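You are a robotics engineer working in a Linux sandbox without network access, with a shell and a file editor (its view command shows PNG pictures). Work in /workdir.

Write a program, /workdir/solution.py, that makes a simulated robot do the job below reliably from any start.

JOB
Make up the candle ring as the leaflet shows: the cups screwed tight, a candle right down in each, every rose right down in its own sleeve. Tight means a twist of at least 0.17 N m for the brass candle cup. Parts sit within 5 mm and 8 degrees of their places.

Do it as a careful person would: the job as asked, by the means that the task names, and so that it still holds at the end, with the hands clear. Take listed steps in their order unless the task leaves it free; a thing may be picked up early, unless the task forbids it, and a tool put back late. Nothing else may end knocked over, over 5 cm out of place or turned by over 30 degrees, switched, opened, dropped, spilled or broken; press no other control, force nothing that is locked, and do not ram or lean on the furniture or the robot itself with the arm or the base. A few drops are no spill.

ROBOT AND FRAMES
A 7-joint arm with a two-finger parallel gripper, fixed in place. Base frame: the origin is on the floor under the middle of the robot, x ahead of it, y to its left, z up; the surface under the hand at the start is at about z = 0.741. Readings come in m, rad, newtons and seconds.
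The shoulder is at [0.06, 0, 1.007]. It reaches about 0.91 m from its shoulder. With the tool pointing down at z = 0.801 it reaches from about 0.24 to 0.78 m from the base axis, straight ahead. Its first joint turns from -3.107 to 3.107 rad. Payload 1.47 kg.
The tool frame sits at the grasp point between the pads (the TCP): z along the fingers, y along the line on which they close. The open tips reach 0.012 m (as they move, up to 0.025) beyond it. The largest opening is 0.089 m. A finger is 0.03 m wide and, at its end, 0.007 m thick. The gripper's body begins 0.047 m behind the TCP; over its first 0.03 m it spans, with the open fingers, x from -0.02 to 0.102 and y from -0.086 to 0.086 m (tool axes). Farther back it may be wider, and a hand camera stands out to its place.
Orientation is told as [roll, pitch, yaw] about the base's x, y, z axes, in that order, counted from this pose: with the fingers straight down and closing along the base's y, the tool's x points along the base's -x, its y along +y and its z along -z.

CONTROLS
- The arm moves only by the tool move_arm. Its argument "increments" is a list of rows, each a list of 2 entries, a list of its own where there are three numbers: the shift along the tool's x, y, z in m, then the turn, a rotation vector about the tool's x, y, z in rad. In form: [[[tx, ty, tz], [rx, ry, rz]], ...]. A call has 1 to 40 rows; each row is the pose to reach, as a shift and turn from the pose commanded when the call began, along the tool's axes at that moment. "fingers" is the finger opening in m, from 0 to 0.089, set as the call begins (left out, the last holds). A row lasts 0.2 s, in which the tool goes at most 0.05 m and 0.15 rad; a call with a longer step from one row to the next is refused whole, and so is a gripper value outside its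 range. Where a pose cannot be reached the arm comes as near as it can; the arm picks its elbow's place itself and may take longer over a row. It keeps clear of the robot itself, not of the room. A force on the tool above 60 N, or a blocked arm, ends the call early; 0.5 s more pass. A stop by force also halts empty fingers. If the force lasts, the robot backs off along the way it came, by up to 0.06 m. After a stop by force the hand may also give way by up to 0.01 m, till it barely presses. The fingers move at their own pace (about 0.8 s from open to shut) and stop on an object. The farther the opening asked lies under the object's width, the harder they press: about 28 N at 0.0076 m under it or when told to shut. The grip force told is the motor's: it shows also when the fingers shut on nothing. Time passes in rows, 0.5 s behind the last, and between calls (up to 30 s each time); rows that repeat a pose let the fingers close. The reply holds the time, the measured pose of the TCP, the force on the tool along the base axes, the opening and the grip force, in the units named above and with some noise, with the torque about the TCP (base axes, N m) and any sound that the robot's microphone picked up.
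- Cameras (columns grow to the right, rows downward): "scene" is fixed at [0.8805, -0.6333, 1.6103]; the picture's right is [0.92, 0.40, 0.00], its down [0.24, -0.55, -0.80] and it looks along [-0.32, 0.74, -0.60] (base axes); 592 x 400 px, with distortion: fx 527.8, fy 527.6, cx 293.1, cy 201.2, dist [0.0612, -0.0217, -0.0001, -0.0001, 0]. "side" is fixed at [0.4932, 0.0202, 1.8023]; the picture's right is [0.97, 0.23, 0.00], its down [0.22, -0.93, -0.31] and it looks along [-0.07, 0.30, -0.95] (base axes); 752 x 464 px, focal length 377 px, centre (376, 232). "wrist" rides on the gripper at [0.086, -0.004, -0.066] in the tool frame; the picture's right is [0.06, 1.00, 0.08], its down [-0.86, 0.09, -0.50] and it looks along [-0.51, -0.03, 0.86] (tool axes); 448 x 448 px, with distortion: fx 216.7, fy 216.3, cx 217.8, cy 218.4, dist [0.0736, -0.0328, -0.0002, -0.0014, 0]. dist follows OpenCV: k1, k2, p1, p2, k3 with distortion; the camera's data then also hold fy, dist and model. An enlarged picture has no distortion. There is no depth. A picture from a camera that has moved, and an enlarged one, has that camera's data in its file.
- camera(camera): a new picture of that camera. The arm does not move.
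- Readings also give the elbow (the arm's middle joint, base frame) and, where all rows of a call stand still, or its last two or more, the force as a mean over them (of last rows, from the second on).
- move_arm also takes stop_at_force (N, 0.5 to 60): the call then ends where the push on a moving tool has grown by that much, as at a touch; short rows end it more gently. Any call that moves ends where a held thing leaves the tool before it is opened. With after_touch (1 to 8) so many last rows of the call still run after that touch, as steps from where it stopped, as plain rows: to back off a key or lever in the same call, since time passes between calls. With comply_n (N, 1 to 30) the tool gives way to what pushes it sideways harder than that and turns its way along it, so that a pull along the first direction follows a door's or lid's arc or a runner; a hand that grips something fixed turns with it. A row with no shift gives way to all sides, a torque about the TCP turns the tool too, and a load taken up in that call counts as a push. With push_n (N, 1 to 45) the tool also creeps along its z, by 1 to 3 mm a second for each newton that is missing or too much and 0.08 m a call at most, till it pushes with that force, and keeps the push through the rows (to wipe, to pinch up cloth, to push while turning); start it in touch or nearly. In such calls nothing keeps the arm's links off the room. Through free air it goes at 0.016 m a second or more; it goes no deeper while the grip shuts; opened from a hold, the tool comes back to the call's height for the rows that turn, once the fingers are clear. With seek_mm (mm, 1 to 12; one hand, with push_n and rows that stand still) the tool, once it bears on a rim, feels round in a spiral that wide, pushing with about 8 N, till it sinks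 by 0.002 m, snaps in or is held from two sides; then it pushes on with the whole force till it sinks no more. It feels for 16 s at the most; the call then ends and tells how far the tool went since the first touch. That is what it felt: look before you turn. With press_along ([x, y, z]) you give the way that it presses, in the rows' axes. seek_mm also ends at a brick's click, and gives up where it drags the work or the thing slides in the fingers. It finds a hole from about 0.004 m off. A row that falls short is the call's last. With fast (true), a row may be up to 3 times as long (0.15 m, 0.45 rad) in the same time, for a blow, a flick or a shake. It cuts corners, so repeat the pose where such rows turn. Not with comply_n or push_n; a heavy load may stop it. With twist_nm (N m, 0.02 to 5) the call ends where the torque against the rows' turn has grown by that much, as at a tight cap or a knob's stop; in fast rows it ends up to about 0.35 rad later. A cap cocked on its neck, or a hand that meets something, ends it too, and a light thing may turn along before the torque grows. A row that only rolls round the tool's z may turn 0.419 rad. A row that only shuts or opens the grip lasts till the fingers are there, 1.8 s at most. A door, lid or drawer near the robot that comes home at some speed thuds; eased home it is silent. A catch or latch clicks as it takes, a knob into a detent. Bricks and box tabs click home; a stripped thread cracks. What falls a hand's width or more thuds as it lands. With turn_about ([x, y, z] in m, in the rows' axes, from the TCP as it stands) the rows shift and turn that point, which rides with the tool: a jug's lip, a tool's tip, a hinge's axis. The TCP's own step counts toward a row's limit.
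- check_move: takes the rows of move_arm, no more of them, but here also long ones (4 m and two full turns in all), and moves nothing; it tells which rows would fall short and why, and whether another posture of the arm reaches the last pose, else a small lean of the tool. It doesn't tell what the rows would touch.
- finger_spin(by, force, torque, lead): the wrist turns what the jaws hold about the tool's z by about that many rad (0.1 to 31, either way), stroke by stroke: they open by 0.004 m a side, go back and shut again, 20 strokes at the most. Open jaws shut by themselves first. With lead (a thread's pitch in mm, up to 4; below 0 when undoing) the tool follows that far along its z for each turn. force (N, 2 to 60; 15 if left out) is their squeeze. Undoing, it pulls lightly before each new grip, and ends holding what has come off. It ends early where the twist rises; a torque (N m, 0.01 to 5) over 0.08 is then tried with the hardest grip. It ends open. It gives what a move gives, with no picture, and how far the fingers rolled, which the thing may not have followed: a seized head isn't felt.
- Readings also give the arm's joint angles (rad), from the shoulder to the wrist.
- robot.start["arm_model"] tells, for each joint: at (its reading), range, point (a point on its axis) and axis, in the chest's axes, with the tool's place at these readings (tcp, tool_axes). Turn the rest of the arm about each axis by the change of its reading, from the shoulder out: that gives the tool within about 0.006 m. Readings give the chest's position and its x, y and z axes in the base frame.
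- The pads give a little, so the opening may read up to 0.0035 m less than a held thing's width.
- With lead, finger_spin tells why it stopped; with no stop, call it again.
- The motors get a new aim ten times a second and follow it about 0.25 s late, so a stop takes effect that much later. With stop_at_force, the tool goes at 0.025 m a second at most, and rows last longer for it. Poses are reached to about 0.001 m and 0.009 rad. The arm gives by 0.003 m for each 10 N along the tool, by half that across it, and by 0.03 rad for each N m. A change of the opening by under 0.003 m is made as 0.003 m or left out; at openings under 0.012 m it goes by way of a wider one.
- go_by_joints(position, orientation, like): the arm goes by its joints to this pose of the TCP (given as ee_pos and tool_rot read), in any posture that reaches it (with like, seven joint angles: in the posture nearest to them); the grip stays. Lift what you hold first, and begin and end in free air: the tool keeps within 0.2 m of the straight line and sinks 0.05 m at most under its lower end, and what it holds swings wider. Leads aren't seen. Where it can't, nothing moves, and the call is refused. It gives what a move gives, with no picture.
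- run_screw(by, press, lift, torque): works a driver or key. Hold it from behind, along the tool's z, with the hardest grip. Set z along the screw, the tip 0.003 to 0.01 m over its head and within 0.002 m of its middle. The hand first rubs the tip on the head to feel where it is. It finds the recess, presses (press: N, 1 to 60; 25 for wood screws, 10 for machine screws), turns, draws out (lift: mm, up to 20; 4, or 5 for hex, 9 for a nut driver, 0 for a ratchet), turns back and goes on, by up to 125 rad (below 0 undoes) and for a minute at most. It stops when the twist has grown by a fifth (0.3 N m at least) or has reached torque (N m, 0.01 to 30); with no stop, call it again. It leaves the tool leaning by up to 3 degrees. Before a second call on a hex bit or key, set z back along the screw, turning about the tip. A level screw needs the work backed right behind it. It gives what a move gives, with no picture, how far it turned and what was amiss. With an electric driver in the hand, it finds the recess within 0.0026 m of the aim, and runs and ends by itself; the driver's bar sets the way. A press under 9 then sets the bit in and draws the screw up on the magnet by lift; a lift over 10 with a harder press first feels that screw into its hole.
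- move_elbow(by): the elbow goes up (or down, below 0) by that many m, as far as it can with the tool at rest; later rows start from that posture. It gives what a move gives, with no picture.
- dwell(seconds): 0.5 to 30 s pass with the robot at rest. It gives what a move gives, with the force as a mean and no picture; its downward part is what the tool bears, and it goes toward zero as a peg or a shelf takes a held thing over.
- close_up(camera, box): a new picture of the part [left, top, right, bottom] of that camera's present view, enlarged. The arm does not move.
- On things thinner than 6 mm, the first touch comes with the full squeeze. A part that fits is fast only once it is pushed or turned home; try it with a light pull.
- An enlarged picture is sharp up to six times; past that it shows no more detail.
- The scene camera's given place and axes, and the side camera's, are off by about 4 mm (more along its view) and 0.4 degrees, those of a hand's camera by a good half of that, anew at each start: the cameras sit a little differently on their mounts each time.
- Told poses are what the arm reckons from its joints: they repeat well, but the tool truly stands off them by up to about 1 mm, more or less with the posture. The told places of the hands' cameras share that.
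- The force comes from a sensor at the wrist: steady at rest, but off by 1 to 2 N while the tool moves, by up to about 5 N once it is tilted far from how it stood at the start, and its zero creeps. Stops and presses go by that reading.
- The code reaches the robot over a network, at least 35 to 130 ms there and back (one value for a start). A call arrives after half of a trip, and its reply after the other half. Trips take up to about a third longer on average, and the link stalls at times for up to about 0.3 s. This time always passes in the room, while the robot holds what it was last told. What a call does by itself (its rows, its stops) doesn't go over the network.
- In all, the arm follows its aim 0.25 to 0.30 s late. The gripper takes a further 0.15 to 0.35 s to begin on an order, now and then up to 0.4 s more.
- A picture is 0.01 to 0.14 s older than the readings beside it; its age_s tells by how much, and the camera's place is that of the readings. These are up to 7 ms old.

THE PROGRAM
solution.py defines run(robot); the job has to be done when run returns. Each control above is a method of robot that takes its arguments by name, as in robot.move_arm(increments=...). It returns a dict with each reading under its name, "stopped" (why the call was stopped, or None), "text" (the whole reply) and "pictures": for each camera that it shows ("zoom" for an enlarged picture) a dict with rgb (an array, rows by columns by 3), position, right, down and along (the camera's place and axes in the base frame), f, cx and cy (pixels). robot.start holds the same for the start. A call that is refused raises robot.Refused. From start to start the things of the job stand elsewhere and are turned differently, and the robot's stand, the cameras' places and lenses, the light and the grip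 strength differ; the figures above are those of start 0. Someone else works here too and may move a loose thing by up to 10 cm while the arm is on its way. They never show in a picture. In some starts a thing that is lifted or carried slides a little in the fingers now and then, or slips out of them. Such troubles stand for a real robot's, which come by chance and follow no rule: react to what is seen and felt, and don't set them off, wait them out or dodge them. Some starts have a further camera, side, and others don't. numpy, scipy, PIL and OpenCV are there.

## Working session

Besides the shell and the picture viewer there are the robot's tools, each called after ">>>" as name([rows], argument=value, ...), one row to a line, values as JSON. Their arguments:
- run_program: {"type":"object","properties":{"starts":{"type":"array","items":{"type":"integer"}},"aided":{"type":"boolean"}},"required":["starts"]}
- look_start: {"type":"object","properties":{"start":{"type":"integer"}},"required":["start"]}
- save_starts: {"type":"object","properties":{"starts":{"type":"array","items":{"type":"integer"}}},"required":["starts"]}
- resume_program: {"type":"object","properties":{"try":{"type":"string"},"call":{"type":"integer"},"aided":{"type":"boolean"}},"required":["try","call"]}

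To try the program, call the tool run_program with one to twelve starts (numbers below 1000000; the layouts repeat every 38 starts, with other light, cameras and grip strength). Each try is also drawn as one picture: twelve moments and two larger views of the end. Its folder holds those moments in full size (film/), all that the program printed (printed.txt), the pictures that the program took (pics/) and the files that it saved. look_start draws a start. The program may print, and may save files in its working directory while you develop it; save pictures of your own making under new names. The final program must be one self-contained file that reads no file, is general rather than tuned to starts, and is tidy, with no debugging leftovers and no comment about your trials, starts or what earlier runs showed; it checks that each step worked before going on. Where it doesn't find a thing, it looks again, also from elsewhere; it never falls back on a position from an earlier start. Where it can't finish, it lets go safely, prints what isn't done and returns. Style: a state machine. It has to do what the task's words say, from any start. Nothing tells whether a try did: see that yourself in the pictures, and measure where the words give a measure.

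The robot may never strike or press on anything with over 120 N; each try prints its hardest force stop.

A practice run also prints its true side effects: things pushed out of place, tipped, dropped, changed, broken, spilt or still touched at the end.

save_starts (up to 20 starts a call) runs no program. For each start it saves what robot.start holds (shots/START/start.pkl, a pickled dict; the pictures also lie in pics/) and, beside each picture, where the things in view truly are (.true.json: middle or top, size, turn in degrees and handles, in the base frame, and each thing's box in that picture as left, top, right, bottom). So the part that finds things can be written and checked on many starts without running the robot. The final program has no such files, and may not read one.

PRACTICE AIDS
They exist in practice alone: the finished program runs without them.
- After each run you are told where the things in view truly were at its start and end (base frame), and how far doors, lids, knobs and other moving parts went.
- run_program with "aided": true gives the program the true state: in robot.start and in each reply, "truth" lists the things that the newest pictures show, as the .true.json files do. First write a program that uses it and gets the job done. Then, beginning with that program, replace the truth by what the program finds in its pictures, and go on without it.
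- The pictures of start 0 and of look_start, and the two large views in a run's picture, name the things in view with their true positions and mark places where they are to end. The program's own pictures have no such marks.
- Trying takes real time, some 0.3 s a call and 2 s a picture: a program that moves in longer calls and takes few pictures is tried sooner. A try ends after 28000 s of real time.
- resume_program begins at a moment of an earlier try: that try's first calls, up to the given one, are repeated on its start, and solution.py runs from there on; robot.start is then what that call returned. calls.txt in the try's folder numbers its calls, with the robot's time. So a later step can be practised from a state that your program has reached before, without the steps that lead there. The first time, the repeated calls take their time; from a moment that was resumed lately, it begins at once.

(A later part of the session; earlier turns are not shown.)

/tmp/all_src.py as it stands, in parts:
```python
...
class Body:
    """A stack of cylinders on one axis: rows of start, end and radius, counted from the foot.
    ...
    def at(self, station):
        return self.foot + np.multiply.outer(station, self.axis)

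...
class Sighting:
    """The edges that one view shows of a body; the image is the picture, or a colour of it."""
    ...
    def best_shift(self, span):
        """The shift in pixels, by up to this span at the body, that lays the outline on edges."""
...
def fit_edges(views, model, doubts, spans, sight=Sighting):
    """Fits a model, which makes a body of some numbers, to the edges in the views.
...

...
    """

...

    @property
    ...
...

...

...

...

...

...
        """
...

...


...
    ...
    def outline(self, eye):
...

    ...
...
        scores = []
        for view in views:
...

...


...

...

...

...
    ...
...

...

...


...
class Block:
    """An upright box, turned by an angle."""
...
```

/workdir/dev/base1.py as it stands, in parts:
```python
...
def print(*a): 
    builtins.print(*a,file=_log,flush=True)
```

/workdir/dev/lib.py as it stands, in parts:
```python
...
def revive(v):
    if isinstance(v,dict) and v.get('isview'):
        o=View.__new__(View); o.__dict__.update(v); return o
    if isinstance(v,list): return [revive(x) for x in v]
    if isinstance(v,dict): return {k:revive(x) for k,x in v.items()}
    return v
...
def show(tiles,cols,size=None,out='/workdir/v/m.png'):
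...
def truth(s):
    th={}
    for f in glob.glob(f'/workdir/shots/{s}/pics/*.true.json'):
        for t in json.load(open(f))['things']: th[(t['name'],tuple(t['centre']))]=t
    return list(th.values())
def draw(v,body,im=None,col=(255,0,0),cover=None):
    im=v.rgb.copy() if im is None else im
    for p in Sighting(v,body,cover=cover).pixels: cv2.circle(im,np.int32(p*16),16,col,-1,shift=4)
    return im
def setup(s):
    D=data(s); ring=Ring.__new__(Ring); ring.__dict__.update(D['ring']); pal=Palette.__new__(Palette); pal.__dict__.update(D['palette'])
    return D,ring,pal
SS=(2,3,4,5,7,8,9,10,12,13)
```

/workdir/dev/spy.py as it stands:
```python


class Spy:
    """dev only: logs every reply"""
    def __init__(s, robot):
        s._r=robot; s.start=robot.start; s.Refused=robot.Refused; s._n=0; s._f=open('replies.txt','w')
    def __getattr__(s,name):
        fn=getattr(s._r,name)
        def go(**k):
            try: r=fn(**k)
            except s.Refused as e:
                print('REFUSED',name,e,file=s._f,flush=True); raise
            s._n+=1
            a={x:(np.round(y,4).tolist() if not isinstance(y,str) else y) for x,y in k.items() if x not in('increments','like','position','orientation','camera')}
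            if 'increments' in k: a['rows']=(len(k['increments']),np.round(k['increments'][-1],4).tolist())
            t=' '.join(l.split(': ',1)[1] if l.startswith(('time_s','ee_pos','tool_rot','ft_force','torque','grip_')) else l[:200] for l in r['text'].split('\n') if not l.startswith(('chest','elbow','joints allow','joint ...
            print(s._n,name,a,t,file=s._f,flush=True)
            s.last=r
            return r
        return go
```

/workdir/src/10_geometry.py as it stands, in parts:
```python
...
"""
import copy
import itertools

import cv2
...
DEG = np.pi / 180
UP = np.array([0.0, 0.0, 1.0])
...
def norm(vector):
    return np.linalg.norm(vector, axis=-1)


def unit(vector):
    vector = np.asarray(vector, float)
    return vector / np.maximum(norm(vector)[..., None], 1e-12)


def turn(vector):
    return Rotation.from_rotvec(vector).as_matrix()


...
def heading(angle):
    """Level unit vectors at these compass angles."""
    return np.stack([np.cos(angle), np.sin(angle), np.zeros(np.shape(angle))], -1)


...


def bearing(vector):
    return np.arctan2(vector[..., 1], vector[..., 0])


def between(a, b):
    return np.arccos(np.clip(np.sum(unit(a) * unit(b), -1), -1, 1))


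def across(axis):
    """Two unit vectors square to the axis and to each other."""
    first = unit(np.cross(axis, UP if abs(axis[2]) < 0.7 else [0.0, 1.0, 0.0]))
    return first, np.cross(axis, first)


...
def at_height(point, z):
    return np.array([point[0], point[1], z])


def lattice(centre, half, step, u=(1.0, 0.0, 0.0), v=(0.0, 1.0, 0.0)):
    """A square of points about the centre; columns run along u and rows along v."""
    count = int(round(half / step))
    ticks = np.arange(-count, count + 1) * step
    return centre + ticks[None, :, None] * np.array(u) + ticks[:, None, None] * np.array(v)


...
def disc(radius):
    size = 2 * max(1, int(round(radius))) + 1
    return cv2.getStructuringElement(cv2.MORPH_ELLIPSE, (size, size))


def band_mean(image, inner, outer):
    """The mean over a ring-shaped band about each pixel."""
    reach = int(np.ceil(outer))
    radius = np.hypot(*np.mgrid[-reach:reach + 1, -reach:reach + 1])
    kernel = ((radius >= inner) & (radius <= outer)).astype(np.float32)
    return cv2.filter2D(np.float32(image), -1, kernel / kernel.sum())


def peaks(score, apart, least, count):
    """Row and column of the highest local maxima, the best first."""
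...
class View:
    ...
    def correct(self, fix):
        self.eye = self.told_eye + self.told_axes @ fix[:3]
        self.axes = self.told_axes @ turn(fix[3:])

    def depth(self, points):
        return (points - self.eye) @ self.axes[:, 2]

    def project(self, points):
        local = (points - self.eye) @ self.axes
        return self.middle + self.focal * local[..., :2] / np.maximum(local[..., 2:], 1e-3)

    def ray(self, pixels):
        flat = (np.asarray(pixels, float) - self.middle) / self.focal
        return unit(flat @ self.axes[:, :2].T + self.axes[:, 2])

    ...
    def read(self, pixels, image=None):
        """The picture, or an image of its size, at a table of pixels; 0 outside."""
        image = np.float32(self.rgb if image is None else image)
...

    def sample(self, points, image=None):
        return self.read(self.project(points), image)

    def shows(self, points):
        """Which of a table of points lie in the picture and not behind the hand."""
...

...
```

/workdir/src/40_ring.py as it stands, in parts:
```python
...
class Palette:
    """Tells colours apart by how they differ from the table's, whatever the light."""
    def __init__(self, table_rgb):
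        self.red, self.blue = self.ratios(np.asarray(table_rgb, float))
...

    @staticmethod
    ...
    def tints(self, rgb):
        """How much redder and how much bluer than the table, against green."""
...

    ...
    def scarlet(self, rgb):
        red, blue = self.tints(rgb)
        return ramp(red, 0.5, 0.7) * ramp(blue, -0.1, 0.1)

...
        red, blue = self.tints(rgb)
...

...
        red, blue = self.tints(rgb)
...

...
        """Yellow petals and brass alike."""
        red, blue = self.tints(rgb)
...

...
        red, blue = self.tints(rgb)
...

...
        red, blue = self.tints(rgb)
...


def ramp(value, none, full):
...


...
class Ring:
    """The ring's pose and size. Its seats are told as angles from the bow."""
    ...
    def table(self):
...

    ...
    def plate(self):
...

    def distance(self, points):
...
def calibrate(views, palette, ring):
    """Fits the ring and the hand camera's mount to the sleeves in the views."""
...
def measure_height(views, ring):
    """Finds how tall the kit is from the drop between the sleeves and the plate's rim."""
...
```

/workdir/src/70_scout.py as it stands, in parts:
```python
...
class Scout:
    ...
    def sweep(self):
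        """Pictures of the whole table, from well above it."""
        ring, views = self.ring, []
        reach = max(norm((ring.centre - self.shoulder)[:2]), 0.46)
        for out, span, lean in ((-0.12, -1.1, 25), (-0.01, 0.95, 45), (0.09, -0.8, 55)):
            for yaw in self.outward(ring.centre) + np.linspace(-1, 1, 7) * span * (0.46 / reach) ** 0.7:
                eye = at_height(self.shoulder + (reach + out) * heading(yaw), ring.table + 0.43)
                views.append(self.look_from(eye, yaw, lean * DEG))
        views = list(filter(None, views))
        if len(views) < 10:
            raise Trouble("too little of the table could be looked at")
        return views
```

View /workdir/v/m.png

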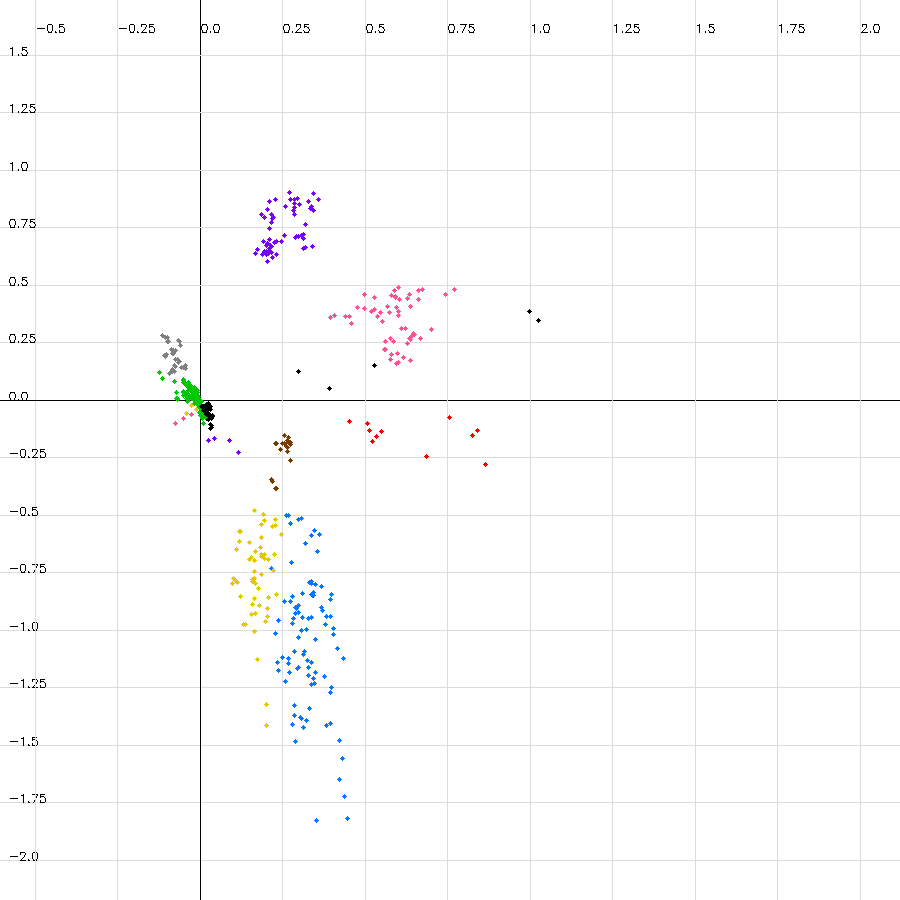

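```bash
cd /workdir && grep -h REFUSED runs/015*/replies.txt | cut -c1-250 | sort | uniq -c | head -3; python - <<'EOF'
p='src/40_ring.py'; s=open(p).read()
s=s.replace("""        return ramp(red, 0.5, 0.7) * ramp(blue, -0.1, 0.1)
""","""        return ramp(red, 0.5, 0.7) * ramp(blue, -0.1, 0.1)

    def pink(self, rgb):
        red, blue = self.tints(rgb)
        return ramp(red, 0.2, 0.35) * ramp(blue, -0.03, 0.08) * ramp(1.3 * red - blue, -0.05, 0.05)

    def purple(self, rgb):
        red, blue = self.tints(rgb)
        return ramp(red + blue, 0.35, 0.55) * ramp(red, -0.03, 0.05) * ramp(blue - 1.3 * red, -0.05, 0.05)

    def yellow(self, rgb):
        \"\"\"Yellow petals and brass alike.\"\"\"
        red, blue = self.tints(rgb)
        return ramp(-blue - 1.3 * red - self.wood_yellow, 0.15, 0.3) * ramp(red, -0.04, 0.03) * ramp(-blue, 0.2, 0.35)

    def wood(self, rgb):
        red, blue = self.tints(rgb)
        return ramp(red, 0.09, 0.17) * ramp(-blue - 0.3 * red, -0.04, 0.02) * ramp(blue + 2.2 * red, -0.1, 0.0)

    def bare(self, rgb):
        red, blue = self.tints(rgb)
        return np.float32((np.abs(red) < 0.08) & (blue > -0.22) & (blue < 0.1))
""")
s=s.replace("""np.asarray(table_rgb, float))
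""","""np.asarray(table_rgb, float))
        self.wood_yellow = -0.1
""")
open(p,'w').write(s)
p='src/10_geometry.py'; s=open(p).read()
s=s.replace("import itertools\n","import copy\nimport itertools\n")
s=s.replace('''def bearing(vector):''','''def all_ways(count):
    """Unit vectors spread evenly over the sphere."""
    rise = np.linspace(-1, 1, count)[:, None]
    return heading(np.arange(count) * np.pi * (3 - 5 ** 0.5)) * np.sqrt(1 - rise ** 2) + rise * UP


def bearing(vector):''')
open(p,'w').write(s)
EOF
cat > src/50_parts.py <<'EOF'


# ---------------------------------------------------------------- the parts

class Part(Body):
    """A part of the kit. Its axis runs from the foot, which goes into the ring, to the top.

    The tables are in catalogue size. The centre is the point that the fingers take.
    """

    def __init__(self, name, ring, palette, centre, axis=UP):
        self.name, self.palette, self.tall, self.wide = name, palette, ring.tall, ring.wide
        size = np.array([ring.tall, ring.tall, ring.wide])
        super().__init__(centre - unit(axis) * self.CENTRE * ring.tall, axis,
                         self.CYLINDERS * size, np.reshape(self.RIMS, (-1, 2)) * size[1:])

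    @property
    def centre(self):
        return self.at(self.CENTRE * self.tall)

    def posed(self, centre, axis):
        other = copy.copy(self)
        other.put(centre, axis)
        return other

    def put(self, centre, axis):
        self.foot, self.axis = centre - unit(axis) * self.CENTRE * self.tall, unit(axis)

    def sighting(self, view, part):
        return Sighting(view, part)

    def spot(self, view, span):
        """The pixel at which a view shows the centre, at most the span off."""
        sighting = Sighting(view, self)
        return view.project(self.centre) + sighting.best_shift(span) if sighting.seen.sum() > 10 else None

    def shift_to_spots(self, views, span, doubts, axes=np.eye(3)):
        """Shifts the part to where the views show it and tells whether they agree."""
        spots = [(view, self.spot(view, span)) for view in views]
        spots = [(view, pixel) for view, pixel in spots if pixel is not None]
        if len(spots) < min(2, len(views)):
            return False

        def residuals(shift):
            misses = [np.cross(self.centre + axes @ shift - view.eye, view.ray(pixel)) for view, pixel in spots]
            return np.concatenate([np.ravel(misses) / 0.001, shift / doubts])

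        result = least_squares(residuals, np.zeros(3))
        self.put(self.centre + axes @ result.x, self.axis)
        return np.abs(result.fun[:-3]).max() < 5

    def refine(self, views, doubts, axes=np.eye(3)):
        """Fits the pose to the edges and tells the share of them that was found.

        The doubts are those of a shift along and a turn about the given axes.
        """
        def model(numbers):
            return self.posed(self.centre + axes @ numbers[:3], turn(axes @ numbers[3:]) @ self.axis)

        numbers, share = fit_edges(views, model, np.array(doubts), (0.002, 0.0012, 0.0007), self.sighting)
        self.put(model(numbers).centre, model(numbers).axis)
        return share


class Cup(Part):
    CYLINDERS = [(0.0, 0.0135, 0.0128), (0.015, 0.0165, 0.0214), (0.0165, 0.037, 0.0132)]
    RIMS = [(0.0165, 0.0216), (0.037, 0.0136), (0.037, 0.0102)]
    CENTRE = 0.028

    def measure(self, views):
        if not self.shift_to_spots(views, 0.012, 0.01):
            return 0.0
        return self.refine(views, [0.002] * 3 + [0.003] * 3)


class Candle(Part):
    CYLINDERS = [(0.0, 0.05, 0.0097), (0.05, 0.1, 0.0097)]
    RIMS = [(0.0, 0.0097)]
    CENTRE = 0.08


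class Rose(Part):
    CYLINDERS = [(0.0, 0.035, 0.0024), (0.037, 0.065, 0.0186)]
    RIMS = []
    CENTRE = 0.0505

    def petals(self, rgb):
        return getattr(self.palette, self.name.split()[0])(rgb)

    def outline(self, eye):
        """The edges of the stem and of its round tip; the head is too ragged to be fitted."""
        radius = self.cylinders[0, 2]
        points, tangents = Body(self.foot, self.axis, [radius, 0.027 * self.tall, radius]).outline(eye)
        toward = unit(eye - self.foot)
        side = unit(np.cross(self.axis, toward))
        spokes = heading(np.linspace(0.5, np.pi - 0.5, 7))[:, :2] @ [side, np.cross(side, toward)]
        return np.vstack([points, self.at(radius) + radius * spokes]), np.vstack([tangents, np.cross(toward, spokes)])

    def spot(self, view, span):
        step, radius = 0.0007, self.cylinders[1, 2]
        grid = lattice(self.centre, span + 1.6 * radius, step, *across(unit(self.centre - view.eye)))
        petals = self.petals(view.sample(grid)) * view.shows(grid)
        fill = band_mean(petals, 0, radius / step) - band_mean(petals, 1.3 * radius / step, 1.6 * radius / step)
        fill *= norm(grid - self.centre) < span
        if fill.max() < 0.35:
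            return None
        petals *= norm(grid - grid[np.unravel_index(fill.argmax(), fill.shape)]) < 1.3 * radius
        return view.project(np.tensordot(petals, grid) / petals.sum())

    def stem_scores(self, views, axes):
        """How well a green stem shows in the views, for each of these axes through the head."""
        points = self.centre - axes[:, None] * np.linspace(0.022, 0.048, 9)[:, None] * self.tall
        scores = []
        for view in views:
            toward = unit(self.centre - view.eye)
            green = cv2.GaussianBlur(np.float32(self.palette.green(view.rgb)), (0, 0),
                                     0.001 * view.focal / view.depth(self.centre))
            aside = 0.0055 * self.wide * unit(np.cross(axes, toward))[:, None]
            ridge = view.sample(points, green) - sum(view.sample(points + k * aside, green) for k in (-1, 1)) / 2
            plain = view.shows(points) & (norm(np.cross(points - self.centre, toward)) > 0.022 * self.wide)
            scores.append(((ridge - 0.25) * plain).mean(1))
        return np.mean(scores, 0)

    def measure(self, views):
        if not self.shift_to_spots(views, 0.015, 0.01):
            return 0.0
        axes = all_ways(6000)
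        scores = self.stem_scores(views, axes)
        if scores.max() < 0.06:
            return 0.0
        self.put(self.centre, axes[scores.argmax()])
        return self.refine(views, [0.001] * 3 + [0.05] * 3)


def vote(views, points, images):
    """The mean that the views' images have where they show these tables of points."""
    total, count = 0.0, 0.5
    for view, image in zip(views, images):
        shown = np.all([view.shows(table) for table in points], 0)
        total = total + shown * np.min([view.sample(table, image) for table in points], 0)
        count = count + shown
    return np.float32(total / count)


class Overview:
    """What a sweep of pictures shows on the table."""

    STEP = 0.003

    def __init__(self, views, ring, palette):
        self.views, self.ring, self.palette = views, ring, palette
        self.grid = lattice(at_height(ring.centre, ring.table), 0.66, self.STEP)

    def images(self, colour):
        return [colour(view.rgb) * (view.rgb.max(2) > 20) for view in self.views]

    def blocks_and_candles(self):
        """The wooden blocks, and the candles that stand in them."""
        ring, blocks, candles = self.ring, [], []
        height, woods = 0.028 * ring.tall, self.images(self.palette.wood)
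        top = vote(self.views, [self.grid + height * UP], woods)
        solid = vote(self.views, [self.grid + height * UP, self.grid], woods) > 0.35
        solid = np.uint8(ndimage.binary_fill_holes(solid & (ring.plate().distance(self.grid) > 0.002)))
        labels, count = ndimage.label(cv2.morphologyEx(solid, cv2.MORPH_OPEN, disc(0.017 / self.STEP)))
        radius = 0.0097 * ring.wide / self.STEP
        gaps = band_mean(top, radius, 2 * radius) - 3 * band_mean(top, 0, radius)
        for label in range(1, count + 1):
            points = self.grid[labels == label]
            middle, sides, angle = cv2.minAreaRect(np.float32(points[:, :2]))
            if max(sides) > 0.12 and len(points) * self.STEP ** 2 > 0.7 * np.prod(sides):
                blocks.append(Block([*middle, ring.table], [*(np.array(sides) / 2), height], angle * DEG))
                inside = blocks[-1].distance(self.grid) < -0.015
                candles += [Candle("candle", ring, self.palette, self.grid[cell] + UP * (0.01 + Candle.CENTRE) * ring.tall)
                            for cell in peaks(gaps * inside, 4 * radius, 0.15, 3)]
        return blocks, candles

    def colours(self, points):
        """The colours that the views show at a table of points."""
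        return np.vstack([view.sample(points)[view.shows(points)] for view in self.views])

    def blobs(self, colour):
        """The middles of things of this colour that are about as large as a cup or a rose."""
        images, radius = self.images(colour), 0.016 * self.ring.wide / (2 * self.STEP)
        levels = [self.grid[::2, ::2] + UP * height for height in np.arange(0.012, 0.125, 0.007)]
        votes = ndimage.gaussian_filter1d([vote(self.views, [level], images) for level in levels], 1.0, axis=0)
        cores = np.array([band_mean(layer ** 2, 0, radius) for layer in votes])
        scores = cores - np.array([band_mean(layer ** 2, 1.6 * radius, 2.2 * radius) for layer in votes])
        return [(levels[cores[:, row, column].argmax()][row, column], scores.max(0)[row, column])
                for row, column in peaks(scores.max(0), 1.7 * radius, 0.17, 8)]
EOF
cd dev; cat > t7.py <<'EOF'
from lib import *
for s in SS:
    D,ring,pal=setup(s); t0=time.time(); O=Overview(D['survey'],ring,pal); tr=truth(s)
    def near(p): 
        if not tr: return '?'
        t=min(tr,key=lambda t:norm((t['centre']-p)[:2])); return '%s %.0f'%(t['name'][:3],1000*norm((t['centre']-p)[:2]))
    B,C=O.blocks_and_candles()
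    r,b=pal.tints(O.colours(lattice(max(B,key=lambda b:min(b.half[:2])).centre+.028*UP,.02,.005))); pal.wood_yellow=np.median(-b-1.3*r)
    print(s,'%.2f'%pal.wood_yellow,[(near(b.centre),(b.half[:2]*2000/ring.wide).round().tolist()) for b in B],[near(c.centre) for c in C])
    print('   ',[['%s h%.0f %.2f'%(near(p),1000*(p[2]-ring.table),sc) for p,sc in O.blobs(c)] for c in (pal.pink,pal.purple,pal.yellow)],round(time.time()-t0))
EOF
python t7.py | tr -d "'"
```

```text
     13 REFUSED go_by_joints it found no way there; nothing moved
2 -0.02 [(cre 1, [54.0, 206.0]), (pin 121, [134.0, 207.0])] [cre 1, cre 1, cre 2]
    [[pin 3 h47 0.77, pin 2 h54 0.70, pin 58 h40 0.19], [pur 16 h12 0.79, cre 575 h61 0.63, pur 5 h54 0.52], [bra 7 h12 0.86, bra 6 h12 0.83, yel 2 h54 0.82, bra 1 h12 0.82, yel 2 h54 0.75, pur 87 h47 0.22, vin 109 h40 0.20]] 4
3 -0.05 [(cre 21, [168.0, 55.0]), (pur 129, [208.0, 136.0])] [cre 3, cre 3]
    [[pin 17 h12 0.73, pin 20 h26 0.67, vin 125 h47 0.21, vin 130 h47 0.19], [pur 20 h19 0.81, pur 19 h12 0.72], [bra 6 h12 0.83, bra 6 h12 0.81, yel 17 h26 0.81, bra 3 h12 0.79, yel 19 h12 0.74, vin 102 h47 0.24, vin 97 h54 0.23, vin 98 h47 0.21]] 4
4 -0.12 [(cre 3, [58.0, 204.0]), (ros 4, [211.0, 141.0])] [cre 3, cre 5, cre 2]
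    [[yel 23 h19 0.81, pin 4 h61 0.77, vin 137 h40 0.20], [pur 22 h19 0.88, pur 26 h12 0.78], [bra 6 h12 0.84, yel 21 h12 0.79, bra 3 h12 0.75, yel 22 h12 0.74, bra 1 h12 0.71, vin 106 h54 0.34, bra 93 h61 0.29, vin 107 h61 0.26]] 4
5 0.00 [(?, [54.0, 206.0]), (?, [135.0, 208.0])] [?, ?, ?]
    [[? h47 0.71, ? h47 0.69, ? h33 0.21], [? h40 0.59, ? h47 0.49, ? h89 0.23, ? h82 0.20], [? h12 0.81, ? h12 0.77, ? h12 0.74, ? h47 0.72, ? h54 0.69]] 4
7 0.03 [(cre 1, [207.0, 54.0]), (pur 113, [133.0, 209.0])] [cre 1, cre 4, cre 2]
    [[pin 5 h47 0.71, pin 4 h47 0.64, bra 548 h124 0.27], [pur 6 h47 0.58, pur 4 h47 0.53], [bra 1 h12 0.86, bra 2 h12 0.83, bra 3 h12 0.82, yel 1 h47 0.75, yel 4 h47 0.59, vin 95 h47 0.18]] 4
8 0.09 [(cre 2, [54.0, 207.0]), (ros 2, [133.0, 207.0])] [cre 4, cre 5, cre 3]
    [[pin 3 h54 0.70, pin 2 h61 0.64], [pur 6 h54 0.36, pur 4 h54 0.31], [bra 6 h12 0.84, bra 6 h12 0.83, bra 5 h12 0.82, yel 1 h61 0.69, yel 4 h54 0.52, vin 96 h54 0.19, vin 99 h47 0.19]] 4
9 -0.16 [(ros 2, [208.0, 136.0])] []
    [[pin 5 h47 0.84, pin 2 h54 0.81, vin 138 h40 0.28, vin 136 h47 0.20], [pur 4 h47 0.65, pur 5 h54 0.63], [bra 6 h12 0.82, bra 6 h12 0.81, yel 2 h54 0.79, bra 5 h12 0.78, yel 3 h61 0.77, vin 101 h47 0.19, vin 103 h47 0.18]] 4
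10 -0.09 [(cre 3, [56.0, 210.0]), (ros 3, [210.0, 138.0])] [cre 2, cre 6, cre 3]
    [[pin 19 h12 0.67, pin 18 h12 0.66], [pur 22 h12 0.72, pur 18 h12 0.61], [bra 5 h12 0.74, bra 3 h12 0.70, yel 17 h12 0.68, yel 17 h12 0.67, bra 4 h12 0.59, vin 90 h40 0.21]] 4
12 -0.11 [(cre 2, [206.0, 55.0]), (ros 1, [209.0, 137.0])] [cre 1, cre 1, cre 2]
    [[pin 4 h54 0.72, pin 1 h54 0.65], [pur 5 h54 0.53, pur 2 h61 0.45], [yel 1 h54 0.81, bra 1 h12 0.79, bra 2 h12 0.74, bra 2 h12 0.73, yel 4 h54 0.38, vin 114 h47 0.20, vin 110 h47 0.18, vin 111 h54 0.17]] 4
13 -0.16 [(cre 3, [53.0, 206.0]), (yel 87, [135.0, 208.0])] [cre 1, cre 1, cre 1]
    [[pin 4 h47 0.76, pin 2 h47 0.71, bra 110 h40 0.25], [pur 5 h47 0.62, pur 5 h40 0.52, bra 562 h75 0.45], [yel 5 h47 0.68, yel 2 h47 0.67, bra 6 h12 0.54, bra 4 h12 0.49, bra 3 h12 0.47]] 5
```

```bash
cd /workdir/dev; cat > t8.py <<'EOF'
from lib import *
T=[]
for s,X,c in ((9,[0.696, -0.225, 0.77],'wood'),(3,[0.454, -0.443, 0.74],'wood'),(8,[0.37, 0.356, 0.785],'purple'),(12,[0.232, -0.15, 0.75],'yellow')):
    D,ring,pal=setup(s); X=np.array(X)
    vs=[v for v in D['survey'] if v.shows(X[None,None]).all()]; print(len(vs))
    for v in vs[::max(1,len(vs)//4)][:4]:
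        g=lattice(X,.13 if c=='wood' else .05,.0013 if c=='wood' else .0005,v.axes[:,0],v.axes[:,1]); T+=[v.sample(g),255*v.sample(g,getattr(pal,c)(v.rgb))]
        print(np.round(pal.tints(v.sample(X[None,None]+[0,.035*(c=='wood'),0])),2).ravel(),v.sample(X[None,None]).round().ravel(),end=';')
show(T,8)
EOF
python t8.py
```

```text
9
[ 0.3  -0.23] [177. 138. 106.];[ 0.3  -0.24] [176. 141. 112.];[ 0.27 -0.23] [187. 150. 120.];[ 0.28 -0.21] [165. 129. 101.];7
[ 0.29 -0.41] [169. 142.  89.];[ 0.29 -0.41] [168. 148. 102.];[ 0.31 -0.43] [184. 165. 118.];[ 0.28 -0.39] [176. 149.  92.];8
[0.34 0.74] [26. 14. 26.];[0.45 0.73] [22. 10. 19.];[0.38 0.73] [25. 12. 23.];[0.09 0.57] [2. 1. 3.];2Traceback (most recent call last):
  File "/workdir/dev/t8.py", line 7, in <module>
    g=lattice(X,.13 if c=='wood' else .05,.0013 if c=='wood' else .0005,v.axes[:,0],v.axes[:,1]); T+=[v.sample(g),255*v.sample(g,getattr(pal,c)(v.rgb))]
                                                                                                                                 ~~~~~~~~~~~~~~^^^^^^^
  File "/tmp/all_src.py", line 627, in yellow
    return ramp(-blue - 1.3 * red - self.wood_yellow, 0.15, 0.3) * ramp(red, -0.04, 0.03) * ramp(-blue, 0.2, 0.35)
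                                    ^^^^^^^^^^^^^^^^
AttributeError: 'Palette' object has no attribute 'wood_yellow'
```

View /workdir/v/m.png

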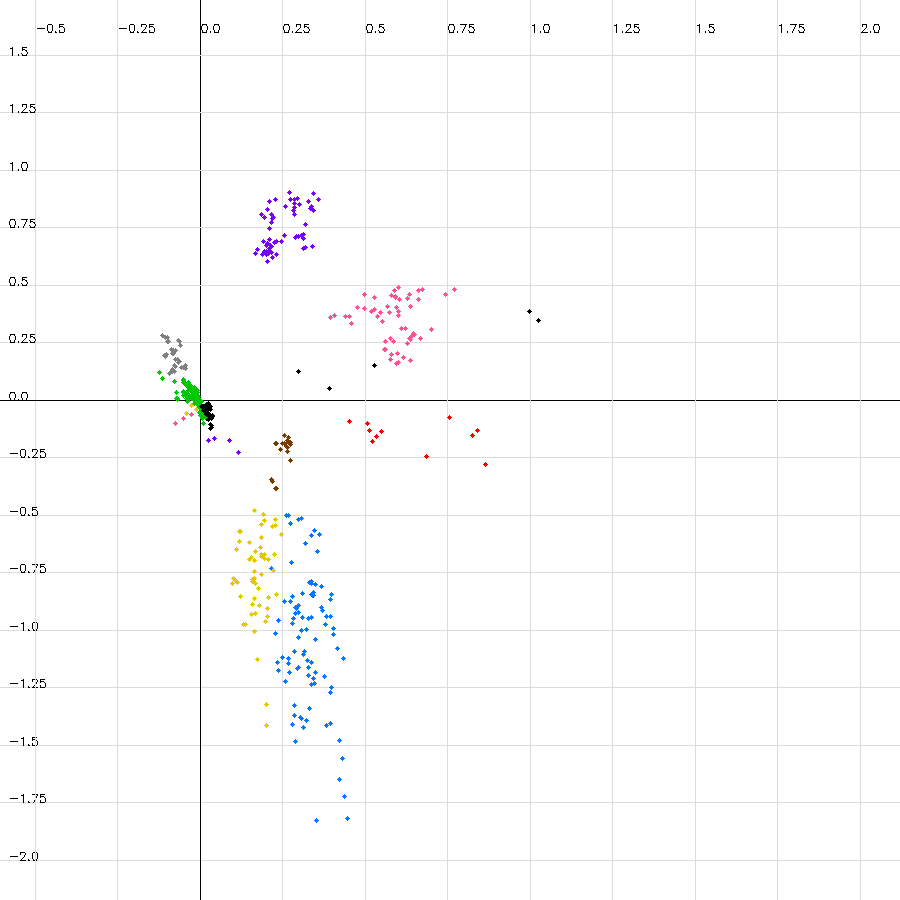

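```bash
cd /workdir && python - <<'EOF'
p='src/50_parts.py'; s=open(p).read()
a=s.index("    def images(self"); b=s.index("    def colours(self")
s=s[:a]+'''    def images(self, colour):
        return [colour(cv2.GaussianBlur(np.float32(view.rgb), (0, 0), 0.7)) for view in self.views]

    def blocks(self):
        """The broad and the narrow wooden block that the kit comes with, or None for each."""
        ring, found = self.ring, []
        height = 0.0285 * ring.tall
        wood = vote(self.views, [self.grid + height * UP, self.grid], self.images(self.palette.wood))
        wood = ramp(wood, 0.1, 0.5) * (ring.plate().distance(self.grid) > 0.001)
        for half in np.array([[0.104, 0.067], [0.104, 0.027]]) * ring.wide:
            best, most = None, 0.6
            for angle in np.arange(0, 180, 1.5) * DEG:
                gaps = Block(np.zeros(3), [*half, height], angle).distance(lattice(0.0, 0.17, self.STEP))
                inside, about = gaps < 0, (gaps > 0) & (gaps < 0.012)
                score = cv2.filter2D(wood, -1, inside / inside.sum() - about / about.sum())
                if score.max() > most:
                    centre = self.grid[np.unravel_index(score.argmax(), score.shape)]
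                    best, most = Block(centre, [*half, height], angle), score.max()
            if best is not None:
                wood *= best.distance(self.grid) > 0.003
            found.append(best)
        return found

    def candles_in(self, block):
        """The places of the candles that hide the block's holes."""
        ring = self.ring
        holes = block.centre + np.outer([-0.0705, 0.0, 0.0705], block.axes[:, 0]) * ring.wide
        woods = [self.palette.wood(self.colours(lattice(hole + 0.036 * ring.tall * UP, 0.004, 0.002))) for hole in holes]
        return [hole + UP * (0.01 + Candle.CENTRE) * ring.tall for hole, wood in zip(holes, woods) if wood.mean() < 0.4]

'''+s[b:]
open(p,'w').write(s)
p='src/70_scout.py'; s=open(p).read()
s=s.replace("((-0.12, -1.1, 25), (-0.01, 0.95, 45), (0.09, -0.8, 55))","((-0.07, -1.05, 5), (0.01, 0.95, 40), (0.09, -0.8, 55))")
open(p,'w').write(s)
EOF
sed -i "s/print('REFUSED',name,e,/print('REFUSED',name,e,np.round(k.get('like',0),2),np.round(s.last.get('joint angles',0),2),/" dev/spy.py
cd dev; sed -i 's/pal=Palette.__new__(Palette)/pal=Palette([1,1,1])/' lib.py; sed -i 's/    B,C=O.blocks_and_candles()/    B=O.blocks(); C=O.candles_in(B[1])/; s/\[near(c.centre) for c in C\]/[near(c) for c in C]/; s/(near(b.centre),(b.half\[:2\]\*2000\/ring.wide).round().tolist())/near(b.centre)/; s/(pal.pink,pal.purple,pal.yellow)/(pal.purple,)/' t7.py; python t7.py | tr -d "'" | paste - -
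cat > t8.py <<'EOF'
from lib import *
T=[]; rng=np.random.default_rng(0)
for s in (0,1,6,11):
    D=revive(pickle.load(open(f'../old/data{s}.pkl','rb'))); ring=Ring(*D['ring']); pal=Palette(D['table_rgb']); fix=calibrate(D['cal']+D['pair']+D['survey'],pal,ring); measure_height(D['cal'],ring)
    pal.wood_yellow=0.05 if s==1 else -.08
    for t,vs in D['parts']:
        for v in vs: v.correct(fix)
        X=np.array(t['centre']); vs=vs[:2]; t0=time.time()
        if 'cup' in t['name']: X=X+.0095*ring.tall*UP; ax=UP; p=Cup('cup',ring,pal,X+rng.normal(0,.004,3))
        else:
            ax=UP if X[2]-ring.table>.027*ring.tall else -heading((t[[q for q in t if 'yaw' in q or 'turn' in q][0]]+90)*DEG); X=X+.018*ring.tall*ax
            p=Rose(t['name'],ring,pal,X+rng.normal(0,.004,3))
        o=(Rose('yellow rose',ring,pal,X) if 'cup' in t['name'] else Cup('cup',ring,pal,X)).measure(vs)
        sh=p.measure(vs); print(s,t['name'][:6],len(vs),'%.2f other %.2f'%(sh,o),((p.centre-X)*1000).round(1),'%.1f'%(between(p.axis,ax)/DEG),'%.1f'%(np.arcsin(p.axis[2])/DEG))
        T.append(draw(vs[0],p)[74:374,74:374])
show(T,9,178)
EOF
python t8.py | paste - -
```

```text
2 -0.02 [pin 123, cre 1] [cre 2, cre 1, cre 2]	    [[pur 14 h12 0.83, pur 4 h54 0.77, cre 575 h61 0.63]] 3
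3 -0.05 [pur 128, cre 1] [cre 1, cre 1, cre 2]	    [[pur 20 h19 0.81, pur 19 h12 0.72]] 3
4 -0.12 [ros 2, cre 3] [cre 3, cre 3, cre 3]	    [[pur 22 h19 0.87, pur 26 h12 0.78]] 3
5 0.01 [?, ?] [?, ?, ?]	    [[? h47 0.77, ? h47 0.70, ? h89 0.22, ? h82 0.20]] 3
7 0.03 [pur 112, cre 1] [cre 2, cre 1, cre 1]	    [[pur 6 h47 0.66, pur 4 h47 0.61]] 3
8 0.08 [ros 2, cre 1] [cre 1, cre 1, cre 1]	    [[pur 3 h61 0.76, pur 4 h54 0.72]] 3
9 -0.16 [ros 3, cre 1] [cre 1, cre 1, cre 1]	    [[pur 4 h47 0.81, pur 3 h54 0.80]] 3
10 -0.09 [ros 5, cre 3] [cre 3, cre 3, cre 3]	    [[pur 22 h12 0.73, pur 18 h12 0.62]] 3
12 -0.11 [ros 1, cre 2] [cre 3, cre 2, cre 3]	    [[pur 3 h47 0.73, pur 2 h54 0.67]] 3
13 -0.16 [yel 88, cre 4] [cre 4, cre 4, cre 4]	    [[pur 5 h47 0.75, pur 2 h47 0.70, bra 562 h75 0.45]] 3
0 brass  2 0.85 other 0.00 [-1.  -0.3  0.4] 0.0 90.0	0 brass  2 0.90 other 0.00 [-0.3 -0.9  0.8] 0.1 89.9
0 brass  2 0.90 other 0.00 [-0.8 -0.5  0.5] 0.1 89.9	0 purple 2 0.98 other 0.45 [ 0.3 -0.2  0. ] 0.3 -0.1
0 yellow 2 0.85 other 0.42 [ 2.4 -2.   1.7] 2.8 2.7	0 pink r 2 0.90 other 0.34 [3.  0.5 0.8] 1.8 1.8
0 pink r 2 0.94 other 0.46 [ 0.6 -1.3  0.1] 0.2 -0.2	0 purple 2 0.88 other 0.42 [ 2.6 -2.   2.5] 2.4 2.3
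0 yellow 2 0.89 other 0.44 [1.9 0.9 3.6] 5.5 4.7	1 brass  2 0.86 other 0.00 [-1.3  0.5  0.8] 0.1 89.9
1 brass  2 0.87 other 0.00 [-0.8 -0.4  1.1] 0.1 89.9	1 brass  2 0.87 other 0.00 [-0.4 -0.4  0.9] 0.0 90.0
1 yellow 2 0.00 other 0.46 [-0.3 -1.   5.1] 0.0 90.0	1 purple 2 0.00 other 0.57 [-1.1 -1.6  4.3] 0.0 90.0
1 pink r 2 0.00 other 0.48 [ 1.5 -0.3  4.9] 0.0 90.0	1 yellow 2 0.00 other 0.53 [ 1.1 -1.2  5.3] 0.0 90.0
1 purple 2 0.00 other 0.49 [-0.5  0.4  3.7] 0.0 90.0	1 pink r 2 0.00 other 0.41 [-0.5  0.7  5.9] 0.0 90.0
6 brass  2 0.90 other 0.00 [-0.8 -0.1  0.6] 0.1 89.9	6 brass  2 0.86 other 0.00 [-0.7  0.6  0.4] 0.1 89.9
6 brass  2 0.90 other 0.00 [-0.3 -0.2  1.1] 0.1 89.9	6 pink r 2 0.00 other 0.48 [-0.1  1.5  7.4] 0.0 90.0
6 yellow 2 0.65 other 0.52 [-0.1  0.1  4.6] 0.9 89.1	6 purple 2 0.85 other 0.56 [-0.4 -0.3  3.2] 1.4 88.6
6 purple 1 0.86 other 0.48 [-1.6 -1.9  8.5] 17.2 72.8	6 yellow 2 0.00 other 0.47 [-0.4 -0.2  6.3] 0.0 90.0
6 pink r 2 0.00 other 0.56 [-2.9 -0.9  4.4] 0.0 90.0	11 brass  2 0.93 other 0.00 [ 0.6 -0.8  1.7] 0.1 89.9
11 brass  2 0.95 other 0.00 [ 0.7 -0.3  1.4] 0.1 89.9	11 brass  2 0.92 other 0.00 [0.5 0.  1.5] 0.1 89.9
11 purple 2 1.00 other 0.45 [ 0.1 -0.1  1.6] 0.8 -0.8	11 purple 2 0.88 other 0.37 [ 1.9 -1.3  4.5] 3.5 3.4
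11 yellow 2 0.89 other 0.30 [-2.1 -2.3  2.3] 0.6 0.1	11 pink r 2 0.92 other 0.36 [3.  1.6 3.6] 2.3 2.3
11 pink r 2 0.90 other 0.48 [-2.   0.2  4.2] 2.4 2.3	11 yellow 2 1.00 other 0.52 [0.1 0.8 2. ] 0.6 -0.5
```

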